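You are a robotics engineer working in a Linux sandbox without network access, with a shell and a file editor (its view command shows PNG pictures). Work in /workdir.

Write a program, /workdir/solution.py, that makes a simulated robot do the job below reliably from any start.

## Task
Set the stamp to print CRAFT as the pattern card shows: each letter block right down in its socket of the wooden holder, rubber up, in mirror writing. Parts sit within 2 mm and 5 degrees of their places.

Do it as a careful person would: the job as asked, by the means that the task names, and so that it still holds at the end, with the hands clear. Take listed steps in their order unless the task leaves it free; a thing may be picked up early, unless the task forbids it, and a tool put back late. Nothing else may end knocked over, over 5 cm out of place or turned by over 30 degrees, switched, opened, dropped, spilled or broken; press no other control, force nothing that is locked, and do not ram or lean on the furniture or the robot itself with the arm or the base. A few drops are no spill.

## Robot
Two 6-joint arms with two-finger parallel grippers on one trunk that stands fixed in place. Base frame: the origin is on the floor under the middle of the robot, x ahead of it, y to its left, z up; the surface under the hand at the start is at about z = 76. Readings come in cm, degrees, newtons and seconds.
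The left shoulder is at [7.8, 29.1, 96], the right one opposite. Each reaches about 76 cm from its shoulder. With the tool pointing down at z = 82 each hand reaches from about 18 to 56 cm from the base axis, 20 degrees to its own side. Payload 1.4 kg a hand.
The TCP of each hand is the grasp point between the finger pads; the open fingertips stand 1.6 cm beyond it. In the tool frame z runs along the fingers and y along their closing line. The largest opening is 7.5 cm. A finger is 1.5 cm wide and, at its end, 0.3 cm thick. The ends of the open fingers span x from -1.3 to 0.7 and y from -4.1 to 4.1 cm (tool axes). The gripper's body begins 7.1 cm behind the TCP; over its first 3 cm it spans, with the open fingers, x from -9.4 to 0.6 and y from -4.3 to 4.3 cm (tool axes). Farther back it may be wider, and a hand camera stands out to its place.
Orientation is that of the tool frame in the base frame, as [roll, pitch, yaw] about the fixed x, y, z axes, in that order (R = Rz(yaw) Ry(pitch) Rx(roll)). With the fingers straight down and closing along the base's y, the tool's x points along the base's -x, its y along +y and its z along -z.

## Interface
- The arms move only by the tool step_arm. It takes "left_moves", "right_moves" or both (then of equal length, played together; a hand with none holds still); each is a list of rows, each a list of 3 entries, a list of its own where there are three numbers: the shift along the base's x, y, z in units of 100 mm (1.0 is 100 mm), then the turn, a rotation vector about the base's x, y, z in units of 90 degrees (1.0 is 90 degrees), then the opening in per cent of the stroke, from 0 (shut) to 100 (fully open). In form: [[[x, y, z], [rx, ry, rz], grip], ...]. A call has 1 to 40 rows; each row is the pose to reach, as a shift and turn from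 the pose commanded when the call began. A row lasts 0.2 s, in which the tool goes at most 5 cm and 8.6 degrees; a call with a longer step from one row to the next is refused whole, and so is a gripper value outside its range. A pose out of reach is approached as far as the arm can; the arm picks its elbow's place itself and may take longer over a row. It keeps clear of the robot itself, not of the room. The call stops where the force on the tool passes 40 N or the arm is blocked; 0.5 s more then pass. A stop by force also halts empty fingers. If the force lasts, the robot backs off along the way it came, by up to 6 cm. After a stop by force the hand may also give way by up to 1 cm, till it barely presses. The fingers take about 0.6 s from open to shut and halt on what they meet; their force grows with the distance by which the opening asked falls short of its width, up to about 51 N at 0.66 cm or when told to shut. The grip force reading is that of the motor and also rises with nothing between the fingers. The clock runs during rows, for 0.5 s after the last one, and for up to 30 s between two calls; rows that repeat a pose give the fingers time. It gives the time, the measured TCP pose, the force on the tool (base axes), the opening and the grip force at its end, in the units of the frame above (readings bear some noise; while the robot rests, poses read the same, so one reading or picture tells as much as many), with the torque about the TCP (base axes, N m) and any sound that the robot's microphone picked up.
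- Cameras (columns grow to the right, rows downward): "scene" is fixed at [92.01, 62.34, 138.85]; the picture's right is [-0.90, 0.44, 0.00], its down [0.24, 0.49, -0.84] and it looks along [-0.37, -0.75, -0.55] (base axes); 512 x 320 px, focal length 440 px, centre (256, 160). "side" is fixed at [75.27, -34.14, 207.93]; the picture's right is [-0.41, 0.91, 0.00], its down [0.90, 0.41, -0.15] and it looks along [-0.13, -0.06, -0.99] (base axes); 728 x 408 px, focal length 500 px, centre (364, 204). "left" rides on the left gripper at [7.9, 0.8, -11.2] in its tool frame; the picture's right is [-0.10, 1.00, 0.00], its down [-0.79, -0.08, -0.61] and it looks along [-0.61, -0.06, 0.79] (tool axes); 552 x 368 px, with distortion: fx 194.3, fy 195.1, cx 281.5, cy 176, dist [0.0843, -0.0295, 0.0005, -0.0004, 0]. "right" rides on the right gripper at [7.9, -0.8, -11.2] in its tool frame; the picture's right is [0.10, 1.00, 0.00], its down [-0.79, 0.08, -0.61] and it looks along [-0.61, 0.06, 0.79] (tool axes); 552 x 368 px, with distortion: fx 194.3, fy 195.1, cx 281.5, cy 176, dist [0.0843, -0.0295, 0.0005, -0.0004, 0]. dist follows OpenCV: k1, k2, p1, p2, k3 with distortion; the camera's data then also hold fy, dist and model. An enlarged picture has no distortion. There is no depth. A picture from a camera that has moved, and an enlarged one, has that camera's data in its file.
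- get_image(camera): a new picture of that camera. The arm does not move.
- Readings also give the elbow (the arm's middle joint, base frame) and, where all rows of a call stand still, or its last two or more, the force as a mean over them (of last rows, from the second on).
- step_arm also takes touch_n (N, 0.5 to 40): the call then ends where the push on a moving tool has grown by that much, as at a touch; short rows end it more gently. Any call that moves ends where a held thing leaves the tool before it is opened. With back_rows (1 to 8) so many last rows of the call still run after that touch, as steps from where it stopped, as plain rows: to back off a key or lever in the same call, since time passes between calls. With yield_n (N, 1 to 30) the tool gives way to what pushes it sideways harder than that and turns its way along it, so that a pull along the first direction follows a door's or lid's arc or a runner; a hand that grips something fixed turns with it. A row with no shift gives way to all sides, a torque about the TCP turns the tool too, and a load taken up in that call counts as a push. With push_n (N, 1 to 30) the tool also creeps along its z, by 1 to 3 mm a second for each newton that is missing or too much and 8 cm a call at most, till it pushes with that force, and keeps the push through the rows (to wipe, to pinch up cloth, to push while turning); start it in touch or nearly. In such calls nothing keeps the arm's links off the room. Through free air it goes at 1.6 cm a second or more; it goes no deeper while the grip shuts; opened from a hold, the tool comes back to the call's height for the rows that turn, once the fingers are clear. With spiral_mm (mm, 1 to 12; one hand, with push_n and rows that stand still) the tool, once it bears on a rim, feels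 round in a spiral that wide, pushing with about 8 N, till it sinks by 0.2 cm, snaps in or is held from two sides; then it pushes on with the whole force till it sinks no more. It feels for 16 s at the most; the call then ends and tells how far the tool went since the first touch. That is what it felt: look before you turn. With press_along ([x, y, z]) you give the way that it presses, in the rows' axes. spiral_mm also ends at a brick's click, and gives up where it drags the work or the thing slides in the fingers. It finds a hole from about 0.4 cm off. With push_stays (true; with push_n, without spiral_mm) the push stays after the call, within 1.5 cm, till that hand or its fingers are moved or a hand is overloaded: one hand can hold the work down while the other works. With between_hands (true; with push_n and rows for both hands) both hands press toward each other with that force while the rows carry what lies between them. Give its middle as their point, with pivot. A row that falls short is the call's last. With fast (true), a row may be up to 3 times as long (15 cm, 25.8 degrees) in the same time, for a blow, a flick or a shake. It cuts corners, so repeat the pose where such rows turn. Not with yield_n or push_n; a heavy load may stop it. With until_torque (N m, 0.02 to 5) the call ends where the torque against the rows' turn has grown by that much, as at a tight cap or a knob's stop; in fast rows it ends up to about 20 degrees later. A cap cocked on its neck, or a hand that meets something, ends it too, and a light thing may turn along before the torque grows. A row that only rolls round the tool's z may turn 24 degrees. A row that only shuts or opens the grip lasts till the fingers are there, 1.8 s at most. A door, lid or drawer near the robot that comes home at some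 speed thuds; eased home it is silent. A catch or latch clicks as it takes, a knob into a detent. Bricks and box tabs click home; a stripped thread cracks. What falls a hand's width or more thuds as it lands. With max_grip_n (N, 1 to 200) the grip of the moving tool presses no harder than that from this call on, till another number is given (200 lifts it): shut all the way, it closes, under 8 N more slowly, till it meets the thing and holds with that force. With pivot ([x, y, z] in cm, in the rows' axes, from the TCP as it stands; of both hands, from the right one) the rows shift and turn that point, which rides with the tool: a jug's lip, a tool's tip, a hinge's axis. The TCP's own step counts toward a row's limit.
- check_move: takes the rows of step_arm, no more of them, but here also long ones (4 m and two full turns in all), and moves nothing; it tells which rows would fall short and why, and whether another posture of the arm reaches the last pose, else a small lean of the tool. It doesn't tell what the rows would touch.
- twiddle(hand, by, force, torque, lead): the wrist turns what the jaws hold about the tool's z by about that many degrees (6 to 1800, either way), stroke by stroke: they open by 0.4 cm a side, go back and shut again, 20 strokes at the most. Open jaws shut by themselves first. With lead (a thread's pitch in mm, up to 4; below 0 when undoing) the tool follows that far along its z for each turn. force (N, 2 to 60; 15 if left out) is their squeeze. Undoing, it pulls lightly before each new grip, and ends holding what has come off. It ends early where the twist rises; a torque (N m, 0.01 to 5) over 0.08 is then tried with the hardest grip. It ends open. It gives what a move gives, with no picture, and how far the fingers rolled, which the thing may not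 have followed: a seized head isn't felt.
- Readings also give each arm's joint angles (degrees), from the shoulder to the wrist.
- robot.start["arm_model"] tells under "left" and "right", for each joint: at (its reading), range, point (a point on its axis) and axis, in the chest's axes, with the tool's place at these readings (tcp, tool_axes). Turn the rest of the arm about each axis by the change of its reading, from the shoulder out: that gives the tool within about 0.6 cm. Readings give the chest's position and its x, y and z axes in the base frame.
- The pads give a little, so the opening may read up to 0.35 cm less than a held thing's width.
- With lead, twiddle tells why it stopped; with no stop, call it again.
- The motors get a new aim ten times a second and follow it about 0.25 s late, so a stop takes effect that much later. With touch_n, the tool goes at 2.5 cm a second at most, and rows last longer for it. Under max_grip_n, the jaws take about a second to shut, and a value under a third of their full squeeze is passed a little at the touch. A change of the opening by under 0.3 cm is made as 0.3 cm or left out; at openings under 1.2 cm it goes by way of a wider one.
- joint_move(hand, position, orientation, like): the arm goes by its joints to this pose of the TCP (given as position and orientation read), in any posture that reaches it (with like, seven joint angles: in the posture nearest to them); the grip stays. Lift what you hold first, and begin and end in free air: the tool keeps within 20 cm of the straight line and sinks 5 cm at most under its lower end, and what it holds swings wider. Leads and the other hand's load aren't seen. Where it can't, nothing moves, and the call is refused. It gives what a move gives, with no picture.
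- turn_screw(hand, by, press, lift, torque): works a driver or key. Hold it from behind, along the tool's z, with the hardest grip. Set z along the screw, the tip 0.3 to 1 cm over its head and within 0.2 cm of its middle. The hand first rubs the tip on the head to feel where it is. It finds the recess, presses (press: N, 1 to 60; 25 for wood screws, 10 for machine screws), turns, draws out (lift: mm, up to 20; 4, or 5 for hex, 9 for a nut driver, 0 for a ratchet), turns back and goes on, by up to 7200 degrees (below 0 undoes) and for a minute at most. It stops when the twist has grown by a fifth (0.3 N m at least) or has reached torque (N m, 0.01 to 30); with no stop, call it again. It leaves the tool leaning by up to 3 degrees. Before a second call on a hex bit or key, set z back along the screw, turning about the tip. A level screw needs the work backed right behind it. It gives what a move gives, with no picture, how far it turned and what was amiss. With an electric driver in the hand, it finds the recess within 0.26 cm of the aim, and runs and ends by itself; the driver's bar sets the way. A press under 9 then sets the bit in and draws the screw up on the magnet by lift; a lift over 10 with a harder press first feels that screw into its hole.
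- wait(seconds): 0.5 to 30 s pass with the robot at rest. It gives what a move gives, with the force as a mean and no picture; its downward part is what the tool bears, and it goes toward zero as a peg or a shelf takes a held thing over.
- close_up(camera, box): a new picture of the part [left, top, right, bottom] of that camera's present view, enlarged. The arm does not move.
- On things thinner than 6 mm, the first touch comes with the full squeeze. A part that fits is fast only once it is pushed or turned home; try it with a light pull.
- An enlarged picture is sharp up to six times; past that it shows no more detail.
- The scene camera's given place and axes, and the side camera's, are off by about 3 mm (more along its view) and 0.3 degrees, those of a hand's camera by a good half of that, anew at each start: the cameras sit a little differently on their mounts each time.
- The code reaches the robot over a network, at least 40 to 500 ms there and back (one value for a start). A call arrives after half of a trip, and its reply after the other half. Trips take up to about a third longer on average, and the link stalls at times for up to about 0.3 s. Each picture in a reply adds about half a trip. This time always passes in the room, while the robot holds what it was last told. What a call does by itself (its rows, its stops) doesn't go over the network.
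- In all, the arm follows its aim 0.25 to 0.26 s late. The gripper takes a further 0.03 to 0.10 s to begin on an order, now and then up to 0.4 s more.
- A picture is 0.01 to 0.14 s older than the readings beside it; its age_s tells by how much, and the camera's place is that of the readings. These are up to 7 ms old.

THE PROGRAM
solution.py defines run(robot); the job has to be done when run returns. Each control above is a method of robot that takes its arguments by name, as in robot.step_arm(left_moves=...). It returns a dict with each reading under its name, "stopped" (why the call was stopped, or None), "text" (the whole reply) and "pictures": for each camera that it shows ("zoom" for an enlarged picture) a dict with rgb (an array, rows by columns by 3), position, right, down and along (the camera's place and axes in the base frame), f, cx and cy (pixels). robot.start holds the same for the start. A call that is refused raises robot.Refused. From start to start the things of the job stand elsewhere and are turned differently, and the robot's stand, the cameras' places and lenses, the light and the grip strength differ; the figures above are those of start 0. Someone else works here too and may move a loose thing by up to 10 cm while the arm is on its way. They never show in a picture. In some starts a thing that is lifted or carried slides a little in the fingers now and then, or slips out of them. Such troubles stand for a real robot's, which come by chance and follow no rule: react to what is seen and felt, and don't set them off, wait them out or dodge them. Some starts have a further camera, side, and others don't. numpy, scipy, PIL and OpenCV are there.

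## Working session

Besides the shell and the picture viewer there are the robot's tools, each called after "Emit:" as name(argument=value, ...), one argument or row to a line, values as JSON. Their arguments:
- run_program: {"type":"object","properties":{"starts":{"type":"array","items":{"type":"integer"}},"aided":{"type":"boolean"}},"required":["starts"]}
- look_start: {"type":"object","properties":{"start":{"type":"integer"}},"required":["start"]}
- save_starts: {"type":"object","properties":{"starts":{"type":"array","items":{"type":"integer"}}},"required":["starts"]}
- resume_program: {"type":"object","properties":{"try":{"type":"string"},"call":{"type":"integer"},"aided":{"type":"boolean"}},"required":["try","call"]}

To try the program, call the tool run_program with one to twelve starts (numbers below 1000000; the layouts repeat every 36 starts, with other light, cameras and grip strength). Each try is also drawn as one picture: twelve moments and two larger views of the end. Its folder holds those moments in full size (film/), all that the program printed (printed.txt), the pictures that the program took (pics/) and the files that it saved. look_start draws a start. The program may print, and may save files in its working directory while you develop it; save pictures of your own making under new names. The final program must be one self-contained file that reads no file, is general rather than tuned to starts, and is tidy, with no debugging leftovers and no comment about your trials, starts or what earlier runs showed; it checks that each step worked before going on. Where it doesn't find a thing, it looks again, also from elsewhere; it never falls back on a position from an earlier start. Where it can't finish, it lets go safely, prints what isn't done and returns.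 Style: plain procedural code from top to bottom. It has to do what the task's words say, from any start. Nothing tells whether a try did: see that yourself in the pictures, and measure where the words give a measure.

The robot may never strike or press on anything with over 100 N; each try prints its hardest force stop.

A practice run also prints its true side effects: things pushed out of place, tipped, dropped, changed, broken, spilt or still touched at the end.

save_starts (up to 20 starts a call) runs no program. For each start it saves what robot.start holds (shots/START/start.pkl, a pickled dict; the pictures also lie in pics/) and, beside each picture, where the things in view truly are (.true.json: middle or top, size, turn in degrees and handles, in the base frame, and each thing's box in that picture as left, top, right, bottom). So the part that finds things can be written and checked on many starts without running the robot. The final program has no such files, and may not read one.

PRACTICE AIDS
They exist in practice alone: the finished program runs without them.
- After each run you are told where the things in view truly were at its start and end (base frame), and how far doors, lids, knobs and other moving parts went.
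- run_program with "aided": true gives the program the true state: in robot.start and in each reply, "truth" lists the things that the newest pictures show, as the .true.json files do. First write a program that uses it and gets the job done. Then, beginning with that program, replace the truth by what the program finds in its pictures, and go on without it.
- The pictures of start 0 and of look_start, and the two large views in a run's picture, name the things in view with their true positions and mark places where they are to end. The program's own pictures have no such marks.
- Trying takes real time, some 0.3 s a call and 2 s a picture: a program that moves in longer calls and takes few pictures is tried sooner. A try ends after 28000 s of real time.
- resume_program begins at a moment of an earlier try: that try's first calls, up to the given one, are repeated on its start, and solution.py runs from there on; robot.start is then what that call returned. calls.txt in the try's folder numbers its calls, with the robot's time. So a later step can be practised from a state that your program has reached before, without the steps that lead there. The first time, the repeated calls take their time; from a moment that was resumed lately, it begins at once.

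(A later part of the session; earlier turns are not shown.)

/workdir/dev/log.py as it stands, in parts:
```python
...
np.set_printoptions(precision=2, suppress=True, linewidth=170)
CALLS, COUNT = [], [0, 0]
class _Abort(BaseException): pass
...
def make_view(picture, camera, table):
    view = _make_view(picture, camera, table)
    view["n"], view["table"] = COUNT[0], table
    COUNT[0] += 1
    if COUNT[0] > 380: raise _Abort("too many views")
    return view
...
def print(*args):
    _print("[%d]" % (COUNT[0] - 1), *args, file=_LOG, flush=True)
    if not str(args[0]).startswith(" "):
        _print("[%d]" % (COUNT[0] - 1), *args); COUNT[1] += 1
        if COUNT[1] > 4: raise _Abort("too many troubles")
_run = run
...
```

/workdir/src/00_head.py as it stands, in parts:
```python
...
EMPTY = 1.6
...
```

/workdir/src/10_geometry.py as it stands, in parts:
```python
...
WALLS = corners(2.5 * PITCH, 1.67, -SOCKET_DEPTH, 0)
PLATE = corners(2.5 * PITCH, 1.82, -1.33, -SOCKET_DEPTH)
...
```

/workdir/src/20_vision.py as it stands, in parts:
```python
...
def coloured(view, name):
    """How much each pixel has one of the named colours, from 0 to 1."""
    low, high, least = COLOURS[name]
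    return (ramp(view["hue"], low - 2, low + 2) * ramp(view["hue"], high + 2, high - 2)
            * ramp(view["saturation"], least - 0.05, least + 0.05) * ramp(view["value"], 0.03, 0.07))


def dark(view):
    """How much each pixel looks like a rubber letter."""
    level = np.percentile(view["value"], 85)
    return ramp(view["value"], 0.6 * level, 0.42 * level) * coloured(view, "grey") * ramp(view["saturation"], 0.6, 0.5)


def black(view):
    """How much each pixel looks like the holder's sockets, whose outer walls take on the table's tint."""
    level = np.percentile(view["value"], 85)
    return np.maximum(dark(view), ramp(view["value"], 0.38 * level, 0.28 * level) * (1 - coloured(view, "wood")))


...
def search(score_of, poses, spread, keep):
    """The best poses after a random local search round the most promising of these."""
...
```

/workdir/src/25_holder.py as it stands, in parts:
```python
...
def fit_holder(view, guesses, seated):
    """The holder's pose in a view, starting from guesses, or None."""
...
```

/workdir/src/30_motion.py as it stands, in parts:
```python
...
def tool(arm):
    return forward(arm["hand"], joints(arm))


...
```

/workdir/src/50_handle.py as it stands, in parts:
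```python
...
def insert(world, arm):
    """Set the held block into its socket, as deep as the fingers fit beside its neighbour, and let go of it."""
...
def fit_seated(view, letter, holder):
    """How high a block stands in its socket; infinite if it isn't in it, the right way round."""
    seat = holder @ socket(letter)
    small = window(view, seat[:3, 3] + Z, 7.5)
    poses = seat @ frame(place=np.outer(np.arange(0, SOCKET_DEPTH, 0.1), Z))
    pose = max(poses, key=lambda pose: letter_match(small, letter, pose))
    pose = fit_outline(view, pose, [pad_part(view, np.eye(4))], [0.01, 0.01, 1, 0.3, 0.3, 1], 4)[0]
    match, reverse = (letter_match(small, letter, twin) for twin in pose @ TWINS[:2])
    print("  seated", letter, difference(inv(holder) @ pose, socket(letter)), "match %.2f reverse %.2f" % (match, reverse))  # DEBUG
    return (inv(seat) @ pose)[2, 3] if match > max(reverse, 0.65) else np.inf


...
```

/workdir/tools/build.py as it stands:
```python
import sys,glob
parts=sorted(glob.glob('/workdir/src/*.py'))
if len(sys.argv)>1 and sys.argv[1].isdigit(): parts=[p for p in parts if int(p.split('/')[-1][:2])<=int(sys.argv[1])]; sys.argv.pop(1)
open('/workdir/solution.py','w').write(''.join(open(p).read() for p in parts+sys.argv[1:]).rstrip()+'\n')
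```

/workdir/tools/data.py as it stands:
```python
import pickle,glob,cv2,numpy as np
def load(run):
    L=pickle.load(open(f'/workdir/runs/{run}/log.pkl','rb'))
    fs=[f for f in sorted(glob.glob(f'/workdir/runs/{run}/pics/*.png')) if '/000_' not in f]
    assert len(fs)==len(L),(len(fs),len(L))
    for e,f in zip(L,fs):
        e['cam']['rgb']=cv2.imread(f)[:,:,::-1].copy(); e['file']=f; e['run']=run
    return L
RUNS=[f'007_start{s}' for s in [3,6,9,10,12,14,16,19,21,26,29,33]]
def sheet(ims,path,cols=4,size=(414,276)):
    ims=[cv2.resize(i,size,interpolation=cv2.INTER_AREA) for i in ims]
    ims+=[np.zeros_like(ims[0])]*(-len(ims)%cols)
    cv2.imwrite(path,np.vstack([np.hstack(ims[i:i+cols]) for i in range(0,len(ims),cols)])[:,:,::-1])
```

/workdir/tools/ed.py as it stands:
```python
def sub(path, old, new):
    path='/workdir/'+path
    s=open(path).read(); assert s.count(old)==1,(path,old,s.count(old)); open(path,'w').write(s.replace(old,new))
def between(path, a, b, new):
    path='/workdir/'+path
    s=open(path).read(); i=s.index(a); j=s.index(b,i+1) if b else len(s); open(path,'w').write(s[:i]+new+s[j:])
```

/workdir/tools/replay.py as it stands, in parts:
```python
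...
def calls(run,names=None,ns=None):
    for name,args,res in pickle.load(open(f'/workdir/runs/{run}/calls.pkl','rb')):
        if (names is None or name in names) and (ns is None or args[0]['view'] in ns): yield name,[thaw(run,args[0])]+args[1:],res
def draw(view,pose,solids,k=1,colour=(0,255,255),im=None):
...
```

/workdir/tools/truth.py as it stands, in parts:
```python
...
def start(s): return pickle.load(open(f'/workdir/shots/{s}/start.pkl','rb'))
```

View /workdir/out/a.png

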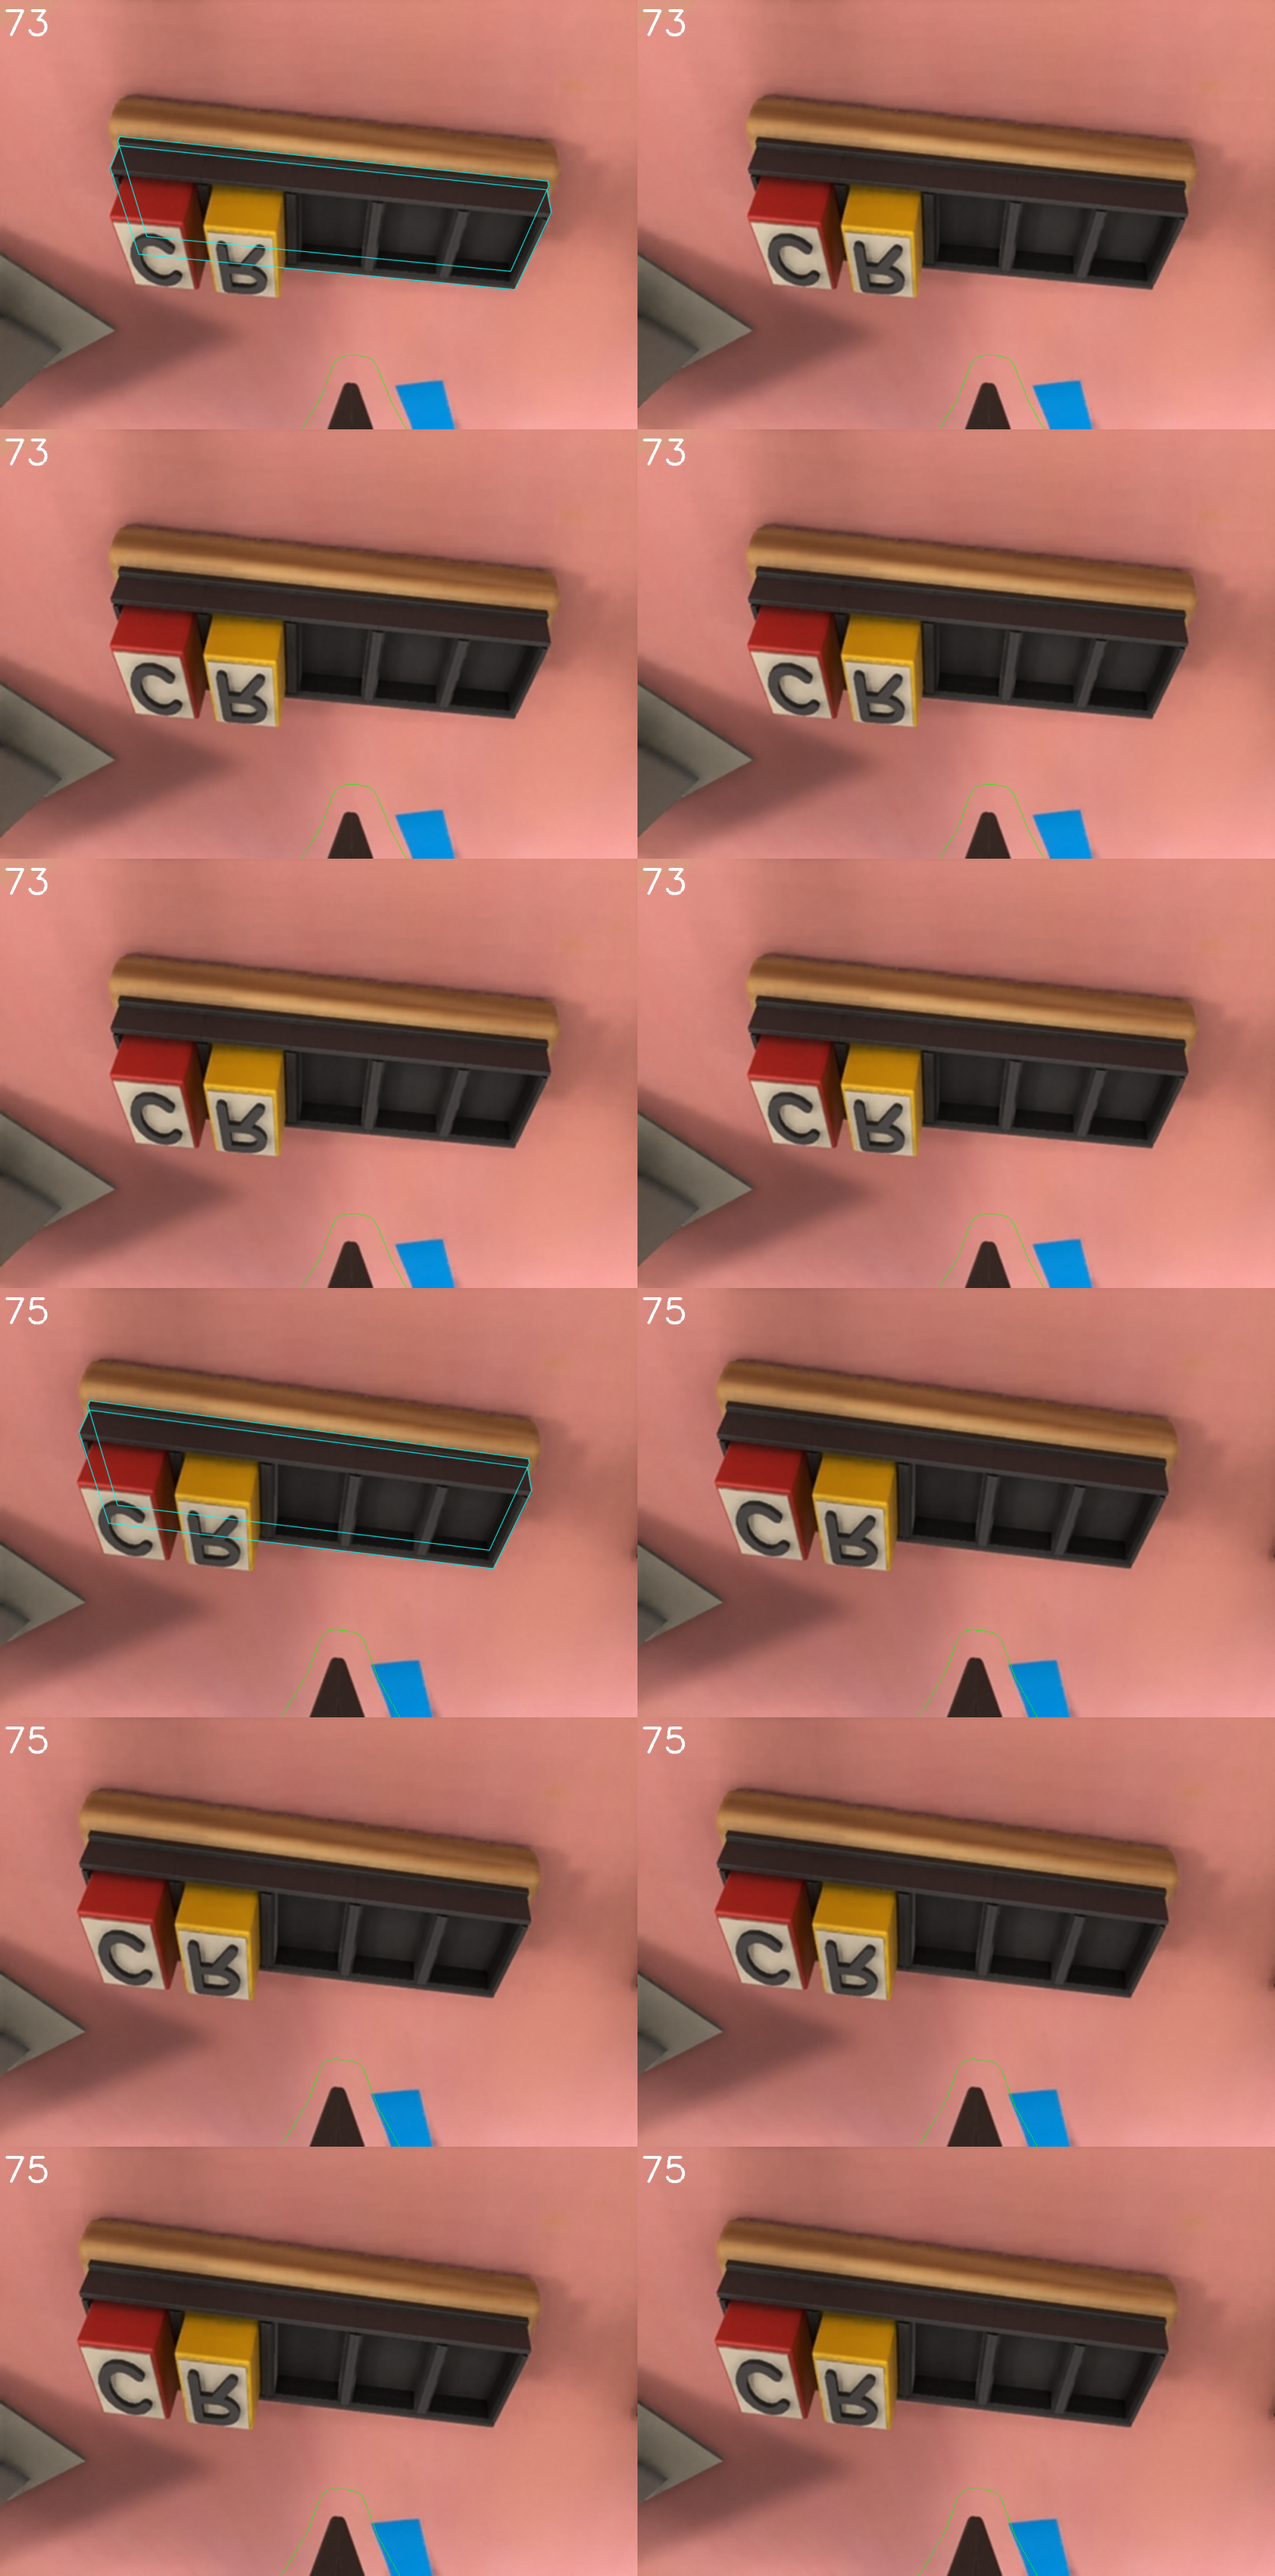

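```bash
cd /workdir && cat > tools/t_seat.py <<'E'
import sys; sys.path.insert(0,'/workdir/tools')
from replay import *
import io,contextlib,re
rows=[]
for run in sys.argv[1:]:
    run=run.split('/')[-1]
    for name,args,res in calls(run,['fit_seated']):
        b=io.StringIO()
        with contextlib.redirect_stdout(b): h=fit_seated(*args)
        m=re.search(r'\[(.*?)\] match (\S+) reverse (\S+)',b.getvalue())
        rows.append((run,args[0]['n'],args[1],res,h,float(m[2]),float(m[3]),np.array(m[1].split(),float)))
pickle.dump(rows,open('/workdir/out/seat.pkl','wb'))
ok=[r for r in rows if np.isfinite(r[3])]; no=[r for r in rows if not np.isfinite(r[3])]
print(len(ok),'height pct',np.percentile([r[4] for r in ok],[0,5,50,95,99,100]),'match pct',np.percentile([r[5] for r in ok],[0,1,5,50]))
print('empty',len(no),'match',np.percentile([r[5] for r in no],[50,95,99,100]))
for r in sorted(ok,key=lambda r:-r[4])[:8]: print(r[0],r[1],r[2],'%.2f'%r[4],r[5:])
for r in sorted(ok,key=lambda r:r[5])[:8]: print(r[0],r[1],r[2],'%.2f'%r[4],r[5:])
E
python3 tools/t_seat.py runs/020* | cut -c1-170
```

```text
155 height pct [-0.05 -0.03  0.03  0.15  0.19  0.19] match pct [0.71 0.73 0.79 0.87]
empty 115 match [-0.05  0.32  0.33  0.35]
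020_start53 75 R 0.19 (0.71, 0.35, array([-0.01,  0.  ,  0.19, -0.04, -0.11,  0.07]))
020_start53 73 R 0.19 (0.74, 0.39, array([-0.01,  0.  ,  0.19, -0.03, -0.1 ,  0.21]))
020_start61 82 R 0.18 (0.81, 0.31, array([ 0.  ,  0.  ,  0.18, -0.03,  0.05,  0.09]))
020_start63 81 R 0.17 (0.8, 0.31, array([ 0.  ,  0.  ,  0.17, -0.03,  0.02,  0.03]))
020_start56 85 R 0.16 (0.8, 0.33, array([ 0.  ,  0.  ,  0.16, -0.03,  0.05,  0.15]))
020_start53 107 R 0.16 (0.77, 0.34, array([-0.  , -0.  ,  0.16,  0.01,  0.08,  0.16]))
020_start63 81 C 0.16 (0.87, 0.48, array([ 0.  , -0.  ,  0.16,  0.02,  0.1 ,  0.16]))
020_start53 49 C 0.16 (0.8, 0.42, array([-0.01,  0.  ,  0.16, -0.07, -0.11,  0.13]))
020_start53 75 R 0.19 (0.71, 0.35, array([-0.01,  0.  ,  0.19, -0.04, -0.11,  0.07]))
020_start53 127 R 0.14 (0.72, 0.38, array([-0.  ,  0.  ,  0.14, -0.02, -0.07,  0.05]))
020_start53 73 R 0.19 (0.74, 0.39, array([-0.01,  0.  ,  0.19, -0.03, -0.1 ,  0.21]))
020_start53 107 R 0.16 (0.77, 0.34, array([-0.  , -0.  ,  0.16,  0.01,  0.08,  0.16]))
020_start53 107 C 0.14 (0.78, 0.39, array([-0.  ,  0.  ,  0.14, -0.06, -0.11,  0.04]))
020_start54 129 R 0.07 (0.78, 0.35, array([ 0.  , -0.  ,  0.07,  0.08,  0.05, -0.03]))
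020_start58 73 R 0.11 (0.78, 0.4, array([-0.  , -0.  ,  0.11, -0.04, -0.05,  0.27]))
020_start54 86 R 0.03 (0.79, 0.36, array([ 0.  , -0.  ,  0.03,  0.05,  0.01, -0.01]))
```

```bash
cd /workdir && cp -r src src_ctx5 && python3 - <<'E'
import sys; sys.path.insert(0,'tools')
from ed import *
sub('src/50_handle.py','max(reverse, 0.65)','max(reverse, 0.58)')
s=open('dev/log.py').read().replace('COUNT[0] > 380','COUNT[0] > LIMITS[0]').replace('COUNT[1] > 4','COUNT[1] > LIMITS[1]').replace('CALLS, COUNT = [], [0, 0]','CALLS, COUNT, LIMITS = [], [0, 0], [380, 4]')
open('dev/log.py','w').write(s)
E
cat > dev/drop.py <<'E'


# ---- development: mishaps on purpose
LIMITS[:] = [520, 12]
class _Clumsy:
    def __init__(self, robot):
        self.robot, self.start, self.Refused = robot, robot.start, robot.Refused
        self.dice = np.random.default_rng(int(abs(robot.start["left_position"][0]) * 1000 + robot.start["pictures"]["left"]["rgb"].sum() % 1000))
        self.drops, self.stops, self.arms = 2, 1, []
    def __getattr__(self, name): return getattr(self.robot, name)
    def step_arm(self, **kw):
        (key, rows), = kw.items()
        arm = next(a for a in self.arms if key.startswith(a["hand"]))
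        if arm["held"] and arm["opening"] > EMPTY and rows[-1][2] == 0 and rows[0][2] == 0 and len(rows) > 6 and max(norm(r[0]) for r in rows) > 0.25 and self.drops and self.dice.random() < 0.16:
            self.drops -= 1
            k = int(self.dice.integers(2, len(rows) - 3))
            for r in rows[k:k + 3]: r[2] = 55
            rows = (rows + [[rows[-1][0], rows[-1][1], 0]] * 3)[:40]
            print(" DROP", arm["held"][0], "row", k, "of", len(rows), "from", tool(arm)[:3, 3], "shift", np.array(rows[k][0]) * 10)
        elif len(rows) > 8 and self.stops and self.dice.random() < 0.012:
            self.stops -= 1
            print(" STOP", key, arm["held"] and arm["held"][0], tool(arm)[:3, 3])
            return {**self.robot.step_arm(**{key: rows[:len(rows) // 3]}), "stopped": "test"}
        return self.robot.step_arm(**{key: rows})
_make_arm = make_arm
def make_arm(robot, hand):
    robot.arms.append(_make_arm(robot, hand))
    return robot.arms[-1]
_run2 = run
def run(robot): _run2(_Clumsy(robot))
E
python3 tools/build.py dev/log.py dev/drop.py && python3 -c "import os; os.chdir('/tmp'); import sys; sys.path.insert(0,'/workdir'); import solution"
```

```text
(no output)
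```

Emit:
run_program(
  starts=[68,70,71,57,62,65],
  aided=true,
)

```text
start 68: the program ran to its end; ended at 1559 s after 762 calls; force stops 0; side effects: none; picture: runs/021_start68/film.png
truly, at the start (base frame, cm): stamp holder middle [43.3, -13.5, 77.5], turned -91.0 degrees; red letter block middle [37.4, -1.1, 78.0], turned 134.0 degrees; yellow letter block middle [45.7, 0.0, 78.3], turned 99.0 degrees; blue letter block middle [60.6, 16.6, 77.5], turned 129.0 degrees; green letter block middle [39.9, 21.8, 77.5], turned 124.0 degrees; orange letter block middle [47.8, 10.6, 78.3], turned -97.0 degrees; white letter block middle [41.7, 8.1, 78.3], turned -83.0 degrees; letter board middle [44.7, 8.1, 76.4], turned -89.0 degrees; purple letter block middle [47.7, 5.7, 78.3], turned 1.0 degrees; stamp pattern card middle [46.8, -37.1, 81.5], turned -102.0 degrees; pen cap middle [57.0, 23.3, 76.6], turned -168.0 degrees; felt pen middle [55.9, 28.5, 76.6], turned -168.0 degrees; peg's sprung half middle [66.4, 26.7, 77.1], turned to -0.0 degrees (shut 0.0, open 14.0); folded paper strip middle [68.7, -9.9, 76.4], its own corners [[58.3, -13.2, 76.0], [73.3, -10.3, 76.2], [76.3, -6.7, 76.3], [58.0, -10.5, 76.1]], 94% lying open; clothes peg middle [66.2, 27.3, 76.4], turned -67.0 degrees
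truly, at the end (base frame, cm): stamp holder middle [42.8, -14.5, 77.5], turned -91.0 degrees; red letter block middle [42.7, -20.0, 79.5], turned -91.0 degrees; yellow letter block middle [42.7, -17.3, 79.5], turned -91.0 degrees; blue letter block middle [42.7, -14.5, 79.5], turned -91.0 degrees; green letter block middle [42.8, -11.8, 79.5], turned -90.0 degrees; orange letter block middle [42.8, -9.0, 79.5], turned -91.0 degrees; stamp pattern card middle [46.8, -37.1, 81.5], turned -102.0 degrees; felt pen middle [55.9, 28.5, 76.6], turned -168.0 degrees; white letter block middle [41.7, 8.1, 78.3], turned -83.0 degrees; pen cap middle [57.0, 23.3, 76.6], turned -168.0 degrees; letter board middle [44.7, 8.1, 76.4], turned -89.0 degrees
truly, parts that move: peg's sprung half turns from 0 (shut) to 14 (open) degrees: -0 at the start, -0 to -0 on the way, -0 at the end; glue stick knob turns from 0 (shut) to 360 (open) degrees: -0 at the start, -0 to -0 on the way, -0 at the end
[26] Trouble: block C is not where it was.
[79] Trouble: block R is not in the fingers.
[108] Trouble: block R is not where it was.
[126] Trouble: block R is not between the fingers.
[190] Trouble: block A is not where it was.
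[208] Trouble: the left arm didn't get there (test).
[299] The stamp is set to print CRAFT.

start 70: the program ran to its end; ended at 955 s after 572 calls; force stops 0; side effects: none; picture: runs/021_start70/film.png
truly, at the start (base frame, cm): stamp holder middle [52.1, -19.1, 77.5], turned -103.0 degrees; red letter block middle [34.1, 3.9, 77.5], turned -18.0 degrees; yellow letter block middle [45.2, -7.0, 78.3], turned -176.0 degrees; blue letter block middle [54.7, 17.2, 77.5], turned -10.0 degrees; green letter block middle [44.0, 11.5, 78.3], turned 25.0 degrees; orange letter block middle [50.0, 4.0, 78.3], turned -99.0 degrees; stamp pattern card middle [48.7, -39.8, 81.5], turned -123.0 degrees; white letter block middle [43.8, 1.7, 78.3], turned -85.0 degrees; purple letter block middle [49.7, -0.9, 78.3], turned -1.0 degrees; letter board middle [46.8, 1.7, 76.4], turned -91.0 degrees; felt pen middle [59.7, 22.1, 76.6], turned -169.0 degrees
truly, at the end (base frame, cm): stamp holder middle [51.6, -20.0, 77.5], turned -102.0 degrees; red letter block middle [50.4, -25.3, 79.5], turned -102.0 degrees; yellow letter block middle [51.0, -22.7, 79.5], turned -102.0 degrees; blue letter block middle [51.6, -20.0, 79.5], turned -102.0 degrees; green letter block middle [52.2, -17.3, 79.5], turned -102.0 degrees; orange letter block middle [52.8, -14.6, 79.5], turned -102.0 degrees; stamp pattern card middle [48.7, -39.8, 81.5], turned -123.0 degrees
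truly, parts that move: peg's sprung half turns from 0 (shut) to 14 (open) degrees: -0 at the start, -0 to -0 on the way, -0 at the end; peg's sprung half turns from 0 (shut) to 14 (open) degrees: -0 at the start, -0 to -0 on the way, -0 at the end; peg's sprung half turns from 0 (shut) to 14 (open) degrees: -0 at the start, -0 to -0 on the way, -0 at the end
[25] Trouble: block C is not where it was.
[47] Trouble: block C is not in the fingers.
[68] Trouble: block C is not in the fingers.
[70] Trouble: the right arm didn't get there (test).
[71] Trouble: block C is not where it was.
[221] The stamp is set to print CRAFT.

start 71: the program ran to its end; ended at 568 s after 386 calls; force stops 0; side effects: none; picture: runs/021_start71/film.png
truly, at the start (base frame, cm): stamp holder middle [50.2, -27.0, 77.5], turned -103.0 degrees; red letter block middle [34.3, -12.0, 77.5], turned -91.0 degrees; yellow letter block middle [60.8, -16.1, 77.5], turned -173.0 degrees; blue letter block middle [61.6, 0.3, 77.5], turned -31.0 degrees; green letter block middle [36.1, 9.8, 77.5], turned -81.0 degrees; orange letter block middle [51.4, -2.5, 78.3], turned -100.0 degrees; white letter block middle [45.2, -4.7, 78.3], turned -86.0 degrees; purple letter block middle [51.0, -7.4, 78.3], turned -2.0 degrees; letter board middle [48.2, -4.8, 76.4], turned -92.0 degrees; stamp pattern card middle [49.7, -49.9, 81.5], turned -72.0 degrees; folded paper strip middle [71.0, -25.2, 76.4], its own corners [[60.3, -27.5, 76.0], [75.5, -25.9, 76.2], [78.8, -22.7, 76.3], [60.2, -24.8, 76.1]], 94% lying open
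truly, at the end (base frame, cm): stamp holder middle [49.7, -27.9, 77.5], turned -102.0 degrees; red letter block middle [48.6, -33.2, 79.5], turned -102.0 degrees; yellow letter block middle [49.1, -30.6, 79.5], turned -102.0 degrees; blue letter block middle [49.7, -27.9, 79.5], turned -101.0 degrees; green letter block middle [50.2, -25.2, 79.5], turned -102.0 degrees; orange letter block middle [50.8, -22.5, 79.5], turned -102.0 degrees; stamp pattern card middle [49.7, -49.9, 81.5], turned -72.0 degrees; white letter block middle [45.2, -4.7, 78.3], turned -86.0 degrees
truly, parts that move: glue stick knob turns from 0 (shut) to 360 (open) degrees: -0 at the start, -0 to -0 on the way, -0 at the end; peg's sprung half turns from 0 (shut) to 14 (open) degrees: -0 at the start, -0 to -0 on the way, -0 at the end; peg's sprung half turns from 0 (shut) to 14 (open) degrees: -0 at the start, -0 to -0 on the way, -0 at the end; peg's sprung half turns from 0 (shut) to 14 (open) degrees: -0 at the start, -0 to -0 on the way, -0 at the end
[104] Trouble: block F is not in the fingers.
[158] The stamp is set to print CRAFT.

start 57: the program ran to its end; ended at 1535 s after 781 calls; force stops 0; side effects: none; picture: runs/021_start57/film.png
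truly, at the start (base frame, cm): stamp holder middle [39.2, -21.6, 77.5], turned -104.0 degrees; red letter block middle [30.0, -7.7, 77.1], turned 119.0 degrees; yellow letter block middle [41.5, -10.4, 78.3], turned -59.0 degrees; blue letter block middle [55.7, 6.8, 77.5], turned 171.0 degrees; green letter block middle [37.1, 12.4, 77.4], turned -19.0 degrees; orange letter block middle [44.1, 1.1, 78.3], turned -108.0 degrees; stamp pattern card middle [36.8, -46.5, 81.5], turned -129.0 degrees; purple letter block middle [43.1, -3.7, 78.3], turned -10.0 degrees; white letter block middle [37.7, -0.3, 78.3], turned -94.0 degrees; letter board middle [40.6, -0.8, 76.4], turned -100.0 degrees; folded paper strip middle [62.7, -22.5, 76.4], its own corners [[51.9, -24.1, 76.0], [67.2, -23.6, 76.2], [70.7, -20.5, 76.3], [52.0, -21.4, 76.1]], 94% lying open; felt pen middle [55.9, 17.5, 76.6], turned -177.0 degrees; paper strip middle [65.5, -39.1, 76.1], its own corners [[75.8, -28.3, 76.1], [53.6, -48.1, 76.1], [55.2, -50.1, 76.1], [77.4, -30.2, 76.1]], 100% lying open; glue cap middle [59.1, -56.1, 83.4], turned -96.0 degrees; pen cap middle [56.3, 12.1, 76.6], turned -177.0 degrees
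truly, at the end (base frame, cm): stamp holder middle [38.0, -22.6, 77.5], turned -104.0 degrees; red letter block middle [36.7, -27.9, 79.5], turned -104.0 degrees; yellow letter block middle [37.4, -25.2, 79.5], turned -104.0 degrees; blue letter block middle [38.0, -22.6, 79.5], turned -104.0 degrees; green letter block middle [38.7, -19.9, 79.5], turned -104.0 degrees; orange letter block middle [39.3, -17.3, 79.5], turned -104.0 degrees; stamp pattern card middle [36.8, -46.5, 81.5], turned -129.0 degrees; glue cap middle [59.1, -56.1, 83.4], turned -96.0 degrees; glue stick middle [59.1, -56.1, 80.3], turned -96.0 degrees; felt pen middle [55.9, 17.5, 76.6], turned -177.0 degrees; paper circle middle [51.9, -63.4, 76.0], its own corners [[50.2, -61.3, 76.0], [49.8, -65.1, 76.0], [53.6, -65.5, 76.0], [53.9, -61.7, 76.0]], 100% lying open; purple letter block middle [43.1, -3.7, 78.3], turned -10.0 degrees; white letter block middle [37.7, -0.3, 78.3], turned -94.0 degrees
truly, parts that move: glue stick knob turns from 0 (shut) to 360 (open) degrees: -0 at the start, -0 to -0 on the way, -0 at the end; peg's sprung half turns from 0 (shut) to 14 (open) degrees: -0 at the start, -0 to -0 on the way, -0 at the end; peg's sprung half turns from 0 (shut) to 14 (open) degrees: -0 at the start, -0 to -0 on the way, -0 at the end; peg's sprung half turns from 0 (shut) to 14 (open) degrees: -0 at the start, -0 to -0 on the way, -0 at the end
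[33] Trouble: the holder can't be made out.
[79] Trouble: block C is not in the fingers.
[82] Trouble: the right arm didn't get there (test).
[82] Trouble: block C can't be found.
[114] Trouble: block C is not where it was.
[203] Trouble: block A is not where it was.
[246] Trouble: block F is not between the fingers.
[324] The stamp is set to print CRAFT.

start 62: the program ran to its end; ended at 1260 s after 867 calls; force stops 0; side effects: none; picture: runs/021_start62/film.png
truly, at the start (base frame, cm): stamp holder middle [49.2, -23.3, 77.5], turned -60.0 degrees; red letter block middle [36.3, -10.6, 77.5], turned -107.0 degrees; yellow letter block middle [63.8, -14.2, 77.5], turned 131.0 degrees; blue letter block middle [56.1, 2.0, 77.1], turned 99.0 degrees; green letter block middle [40.9, 6.8, 78.3], turned 42.0 degrees; orange letter block middle [49.8, 0.1, 78.3], turned -98.0 degrees; white letter block middle [43.7, -2.3, 78.3], turned -84.0 degrees; stamp pattern card middle [44.6, -48.0, 81.5], turned -142.0 degrees; purple letter block middle [49.6, -4.8, 78.3], turned 0.0 degrees; letter board middle [46.7, -2.3, 76.4], turned -90.0 degrees; felt pen middle [59.6, 16.6, 76.6], turned -171.0 degrees; folded paper strip middle [70.3, -22.5, 76.4], its own corners [[59.7, -25.2, 76.0], [74.9, -23.1, 76.2], [78.1, -19.8, 76.3], [59.5, -22.5, 76.1]], 94% lying open
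truly, at the end (base frame, cm): stamp holder middle [49.0, -24.6, 77.5], turned -59.0 degrees; red letter block middle [51.8, -29.4, 79.5], turned -59.0 degrees; yellow letter block middle [50.4, -27.0, 79.5], turned -59.0 degrees; blue letter block middle [49.0, -24.6, 79.5], turned -59.0 degrees; green letter block middle [47.6, -22.3, 79.5], turned -59.0 degrees; orange letter block middle [46.2, -19.9, 79.5], turned -59.0 degrees; stamp pattern card middle [44.6, -48.0, 81.5], turned -142.0 degrees
truly, parts that move: glue stick knob turns from 0 (shut) to 360 (open) degrees: -0 at the start, -0 to -0 on the way, -0 at the end; peg's sprung half turns from 0 (shut) to 14 (open) degrees: -0 at the start, -0 to -0 on the way, -0 at the end
[40] Trouble: block C is not in the fingers.
[66] Trouble: block C is not in the fingers.
[113] Trouble: the right arm didn't get there (test).
[113] Trouble: the right arm didn't get there (stopped in row 5 (right hand): the held thing left the tool; the commanded pose is now the measured one).
[113] Trouble: block R is not in the fingers.
[139] Trouble: block R is not where it was.
[169] Trouble: the right arm didn't get there (stopped in row 4 (right hand): the held thing left the tool; the commanded pose is now the measured one).
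[205] Trouble: block R is not where it was.
[260] Trouble: block R has slid in the fingers.
[298] Trouble: the left arm didn't get there (out of reach).
[400] The stamp is set to print CRAFT.

start 65: the program ran to its end; ended at 681 s after 462 calls; force stops 0; side effects: none; picture: runs/021_start65/film.png
truly, at the start (base frame, cm): stamp holder middle [47.5, -18.6, 77.5], turned -103.0 degrees; red letter block middle [32.8, 1.4, 77.5], turned 163.0 degrees; yellow letter block middle [50.0, -5.9, 78.3], turned -139.0 degrees; blue letter block middle [52.4, 17.3, 77.5], turned 96.0 degrees; green letter block middle [38.9, 15.1, 77.9], turned 17.0 degrees; orange letter block middle [47.7, 5.6, 78.3], turned -100.0 degrees; stamp pattern card middle [44.9, -40.7, 81.5], turned -115.0 degrees; white letter block middle [41.5, 3.5, 78.3], turned -86.0 degrees; purple letter block middle [47.2, 0.7, 78.3], turned -2.0 degrees; letter board middle [44.5, 3.4, 76.4], turned -92.0 degrees; folded paper strip middle [67.0, -17.3, 76.4], its own corners [[56.2, -19.6, 76.0], [71.5, -18.2, 76.2], [74.8, -15.0, 76.3], [56.2, -16.8, 76.1]], 94% lying open; felt pen middle [58.1, 22.2, 76.6], turned -174.0 degrees
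truly, at the end (base frame, cm): stamp holder middle [47.0, -19.4, 77.5], turned -102.0 degrees; red letter block middle [45.8, -24.7, 79.5], turned -102.0 degrees; yellow letter block middle [46.4, -22.1, 79.5], turned -102.0 degrees; blue letter block middle [47.0, -19.4, 79.5], turned -102.0 degrees; green letter block middle [47.6, -16.7, 79.5], turned -102.0 degrees; orange letter block middle [48.1, -14.0, 79.5], turned -102.0 degrees; stamp pattern card middle [44.9, -40.7, 81.5], turned -115.0 degrees; felt pen middle [58.1, 22.2, 76.6], turned -174.0 degrees; white letter block middle [41.5, 3.5, 78.3], turned -86.0 degrees
truly, parts that move: peg's sprung half turns from 0 (shut) to 14 (open) degrees: -0 at the start, -0 to -0 on the way, -0 at the end
[61] Trouble: block R is not in the fingers.
[179] The stamp is set to print CRAFT.
```

```bash
cd /workdir && for r in runs/021*; do echo "== $r"; grep -E "DROP|STOP|Trouble|calibrated|Press" $r/log.txt | cut -c1-150; done
```

```text
== runs/021_start57
[7]  calibrated right 4 [  -0.     -0.07   -0.02    1.53    0.61   -0.45   38.65  -21.29 -103.89] 0.6964975166208079
[15]  calibrated left 4 [   0.07   -0.43   -0.08   -0.37    2.27   -0.37   40.25  -21.4  -100.93] 5.586866782419952
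[23]  calibrated left 4 [  -0.4    -1.09   -0.62    2.46    1.75    0.05   39.25  -21.01 -101.41] 5.98909001677118
[33]  calibrated left 4 [   0.11   -0.3    -0.1    -0.76    2.52    0.1    40.42  -21.45 -100.5 ] 5.718386237271482
[33] Trouble: the holder can't be made out.
[41]  calibrated right 4 [  -0.19   -0.04   -0.08    1.37    0.31   -0.9    38.88  -21.49 -104.57] 0.9994479907173535
[49]  calibrated left 4 [  -0.34   -0.48   -0.2     0.42    2.1     0.08   39.48  -21.35 -101.15] 3.700014138064913
[74]  DROP C row 5 of 13 from [ 26.94 -15.56  83.99] shift [-0.45 -0.42 -4.33]
[79]  DROP C row 25 of 36 from [ 26.25 -17.18  83.65] shift [ 0.89 -5.7  -0.3 ]
[79] Trouble: block C is not in the fingers.
[82]  STOP right_moves None [ 39.45 -21.01  87.13]
[82] Trouble: the right arm didn't get there (test).
[82] Trouble: block C can't be found.
[114] Trouble: block C is not where it was.
[203] Trouble: block A is not where it was.
[246] Trouble: block F is not between the fingers.
== runs/021_start62
[7]  calibrated right 4 [  0.    -0.26  -0.08   1.67   0.12   1.58  48.78 -23.28 -59.19] 1.1764294391005405
[15]  calibrated left 4 [ -0.11   0.32   0.25  -0.1    0.81  -1.11  49.2  -23.44 -60.54] 1.677387371168942
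[40]  DROP C row 3 of 12 from [ 35.58 -10.22  79.55] shift [0.33 0.51 4.02]
[40] Trouble: block C is not in the fingers.
[66]  DROP C row 5 of 12 from [ 35.08 -10.4   79.16] shift [0.11 0.52 6.  ]
[66] Trouble: block C is not in the fingers.
[113]  STOP right_moves R [ 34.24 -19.11  84.07]
[113] Trouble: the right arm didn't get there (test).
[113] Trouble: the right arm didn't get there (stopped in row 5 (right hand): the held thing left the tool; the commanded pose is now the measured one
[113] Trouble: block R is not in the fingers.
[139] Trouble: block R is not where it was.
[169] Trouble: the right arm didn't get there (stopped in row 4 (right hand): the held thing left the tool; the commanded pose is now the measured one
[205] Trouble: block R is not where it was.
[260] Trouble: block R has slid in the fingers.
[298] Trouble: the left arm didn't get there (out of reach).
== runs/021_start65
[7]  calibrated right 4 [   0.     -0.06   -0.27   -3.82    0.08   -0.24   49.29  -18.58 -102.66] 1.735448337827037
[15]  calibrated left 4 [   0.31    0.47    0.49    0.77   -0.39   -2.07   46.97  -18.64 -102.87] 1.0628218006301582
[60]  DROP R row 3 of 10 from [ 47.76 -21.1   84.94] shift [-0.91 -0.11 -3.4 ]
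[61] Trouble: block R is not in the fingers.
== runs/021_start68
[7]  calibrated right 4 [  0.    -0.11  -0.01   0.54   0.61  -1.22  43.09 -12.93 -89.61] 0.6532333013634266
[15]  calibrated left 4 [ -0.06  -0.04  -0.03  -0.76  -1.4    0.67  43.23 -14.58 -90.72] 1.7405513850843444
[26] Trouble: block C is not where it was.
[77]  DROP R row 7 of 24 from [33.    2.98 84.27] shift [ 5.43 -9.19  0.12]
[79] Trouble: block R is not in the fingers.
[106]  DROP R row 2 of 11 from [32.01 -8.84 83.47] shift [ 0.14 -0.27 -2.02]
[108] Trouble: block R is not where it was.
[126] Trouble: block R is not between the fingers.
[190] Trouble: block A is not where it was.
[208]  STOP left_moves None [32.21 -2.4  79.48]
[208] Trouble: the left arm didn't get there (test).
== runs/021_start70
[7]  calibrated right 4 [   0.      0.07    0.11   -0.54   -0.88   -0.52   52.18  -19.4  -103.56] 0.9528017633465594
[15]  calibrated left 4 [  -0.16    0.14    0.1    -1.09   -1.07    3.02   52.18  -20.4  -103.36] 1.5528094547822926
[25] Trouble: block C is not where it was.
[46]  DROP C row 3 of 10 from [ 50.41 -24.51  87.59] shift [-0.42  0.06 -3.6 ]
[47] Trouble: block C is not in the fingers.
[68]  DROP C row 11 of 28 from [ 62.59 -28.88  83.43] shift [-13.13  17.95   3.68]
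[68] Trouble: block C is not in the fingers.
[70]  STOP right_moves None [ 33.15 -13.09 110.07]
[70] Trouble: the right arm didn't get there (test).
[71] Trouble: block C is not where it was.
== runs/021_start71
[7]  calibrated right 4 [  -0.     -0.43   -0.26    0.21    1.19   -0.02   50.86  -26.73 -104.11] 2.7272334991532516
[15]  calibrated left 3 [  -0.31   -0.02   -0.28   -2.67   -1.28   -0.92   50.91  -28.1  -103.85] 1.2878783213200167
[78]  DROP A row 4 of 12 from [34.96  0.16 79.96] shift [-0.63  1.16 -2.16]
[104]  DROP F row 3 of 12 from [36.12 10.49 79.96] shift [0.01 0.47 4.27]
[104] Trouble: block F is not in the fingers.
```

```bash
cd /workdir && awk '{n=substr($1,2)+0; if(n<=50){$1=$1;print}}' runs/021_start57/log.txt | cut -c1-140 | head -70
```

```text
[1] holder share 0.97 score 0.94 [0.97 0.97 0.97 0.03 0.97]
[1] holder [ 40.23 -20.95 79.39 0.64 -2.25 -13.53]
[3] holder share 0.98 score 0.92 [0.98 0.98 0.98 0.98 0.98]
[3] holder [ 39.69 -21.28 79.03 -0.23 -1.46 -13.61]
[5] holder share 0.98 score 0.96 [0.98 0.98 0.98 0. 0.98]
[5] holder [ 39.64 -21.52 78.99 -0.23 -1.21 -13.7 ]
[7] holder share 0.96 score 0.97 [0.96 0.96 0.96 0.96 0.96]
[7] holder [ 39.6 -21.3 79.06 -0.44 -1.02 -13.3 ]
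[7] calibrated right 4 [ -0. -0.07 -0.02 1.53 0.61 -0.45 38.65 -21.29 -103.89] 0.6964975166208079
[9] holder share 0.73 score 0.84 [0.73 0.55 0.73 0.28 0.73]
[9] holder [ 38.59 -22.98 79.13 1.18 0.14 -9.7 ]
[11] holder share 0.69 score 0.71 [0.69 0.58 0.57 0.69 0.57]
[11] holder [ 38.9 -21.37 78.73 -1.74 8.87 -13.16]
[13] holder share 0.59 score 0.71 [0.2 0.2 0.26 0.3 0.59]
[13] holder [ 38.83 -22.09 78.39 0.08 1.31 -11.72]
[15] holder share 0.65 score 0.81 [0.65 0.65 0.65 0.06 0.65]
[15] holder [ 39.22 -21.73 78.2 -1.64 0.56 -12.17]
[15] calibrated left 4 [ 0.07 -0.43 -0.08 -0.37 2.27 -0.37 40.25 -21.4 -100.93] 5.586866782419952
[17] holder share 0.68 score 0.89 [0.52 0.52 0.12 0.17 0.68]
[17] holder [ 39.8 -22.26 78.8 1.29 0.31 -8.05]
[19] holder share 0.54 score 0.87 [0.61 0.61 0.54 0.38 0.29]
[19] holder [ 39.83 -21.73 77.45 -2.76 -2.6 -12.59]
[21] holder share 0.67 score 0.69 [0.08 0.08 0.08 0.08 0.67]
[21] holder [ 38.89 -22.25 78.45 -3.53 4.05 -14.07]
[23] holder share 0.55 score 0.85 [0.55 0.55 0.55 0.55 0.55]
[23] holder [ 39.18 -21.64 78.27 -1.3 1.3 -12. ]
[23] calibrated left 4 [ -0.4 -1.09 -0.62 2.46 1.75 0.05 39.25 -21.01 -101.41] 5.98909001677118
[25] holder share 0.20 score 0.62 [0.16 0.2 0.15 0.16 0.15]
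[25] holder None
[25] TRAVEL left [-41. 37. -51. -2. 2. 6.] [ 0.05 0.22 -0.24 -1.63 -0.35 -0.1 ]
[27] holder share 0.77 score 0.86 [0.77 0.77 0.77 0.44 0.77]
[27] holder [ 38.22 -22.47 79.24 1.61 1.2 -10.51]
[29] holder share 0.77 score 0.71 [0.77 0.77 0.77 0.77 0.59]
[29] holder [ 38.82 -21.34 78.76 -1.42 9.2 -12.98]
[31] holder share 0.70 score 0.71 [0.17 0.7 0.21 0.16 0.61]
[31] holder [ 38.79 -22.04 78.39 0.18 1.2 -11.74]
[33] holder share 0.62 score 0.92 [0.62 0.62 0.62 0.06 0.62]
[33] holder [ 39.18 -21.73 78.18 -1.52 0.51 -12.11]
[33] calibrated left 4 [ 0.11 -0.3 -0.1 -0.76 2.52 0.1 40.42 -21.45 -100.5 ] 5.718386237271482
[33] Trouble: the holder can't be made out.
[35] holder share 0.91 score 0.77 [0.91 0.91 0.91 0.91 0.91]
[35] holder [ 38.72 -21.3 79.17 0.63 -0.5 -13.68]
[37] holder share 0.66 score 0.89 [0.66 0.66 0.66 0.66 0.66]
[37] holder [ 38.75 -21.29 78.97 -0.31 1.45 -14.06]
[39] holder share 0.98 score 0.96 [0.98 0.98 0.98 0.98 0.98]
[39] holder [ 38.67 -21.36 79.1 -0. 0.06 -14.08]
[41] holder share 0.98 score 0.97 [0.98 0.98 0.98 0.98 0.98]
[41] holder [ 38.6 -21.26 79.15 -0.45 0.27 -13.73]
[41] calibrated right 4 [ -0.19 -0.04 -0.08 1.37 0.31 -0.9 38.88 -21.49 -104.57] 0.9994479907173535
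[43] holder share 0.73 score 0.87 [0.73 0.55 0.73 0.28 0.73]
[43] holder [ 38.6 -22.95 79.11 1.18 0.11 -9.69]
[45] holder share 0.76 score 0.79 [0.76 0.75 0.76 0.75 0.74]
[45] holder [ 38.72 -21.33 78.77 -2.15 4.07 -12.95]
[47] holder share 0.62 score 0.70 [0.25 0.26 0.23 0.26 0.62]
[47] holder [ 38.75 -22.02 78.54 -1.26 2.96 -12.58]
[49] holder share 0.64 score 0.89 [0.62 0.64 0.62 0.62 0.62]
[49] holder [ 39.16 -21.72 78.21 -1.41 0.69 -12.03]
[49] calibrated left 4 [ -0.34 -0.48 -0.2 0.42 2.1 0.08 39.48 -21.35 -101.15] 3.700014138064913
left_opening: 0.0
left_grip_force: 44.6
left_joint angles: [-22.6, -9.1, 0.0, 107.9, 76.2, 88.4, -2.2]
left_elbow: [4.0, 29.22, 122.11]
right_position: [40.45, -16.53, 94.83]
right_orientation: [178.3, 17.4, 160.9]
right_ft_force: [-0.1, 0.0, -1.2]
right_wrist_torque: [-0.01, -0.12, -0.1]
right_opening: 0.0
right_grip_force: 33.3
right_joint angles: [21.6, 15.6, 0.0, 93.2, 56.7, 100.0, 39.2]
right_elbow: [14.5, -26.59, 121.42]
```

```bash
cd /workdir && cat > tools/t_black.py <<'E'
import sys; sys.path.insert(0,'/workdir/tools')
from replay import *
ims=[]
for a in sys.argv[1:]:
    run,ns=a.split(':')
    for name,args,res in calls(run,['fit_holder'],eval('['+ns+']')):
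        v=args[0]; res=fit_holder(*args)
        ims.append(draw(v,res,[WALLS,PLATE],1)); ims.append(np.uint8(255*np.dstack([black(v),dark(v),coloured(v,'wood')])))
sheet(ims,'/workdir/out/a.png',4,(450,303))
E
python3 tools/t_black.py 021_start57:9,11,13,15,21,37 | cut -c1-120
```

```text
   holder share 0.73 score 0.84 [0.73 0.55 0.73 0.28 0.73]
   holder share 0.69 score 0.71 [0.69 0.58 0.57 0.69 0.57]
   holder share 0.59 score 0.71 [0.2  0.2  0.26 0.3  0.59]
   holder share 0.65 score 0.81 [0.65 0.65 0.65 0.06 0.65]
   holder share 0.67 score 0.69 [0.08 0.08 0.08 0.08 0.67]
   holder share 0.66 score 0.89 [0.66 0.66 0.66 0.66 0.66]
```

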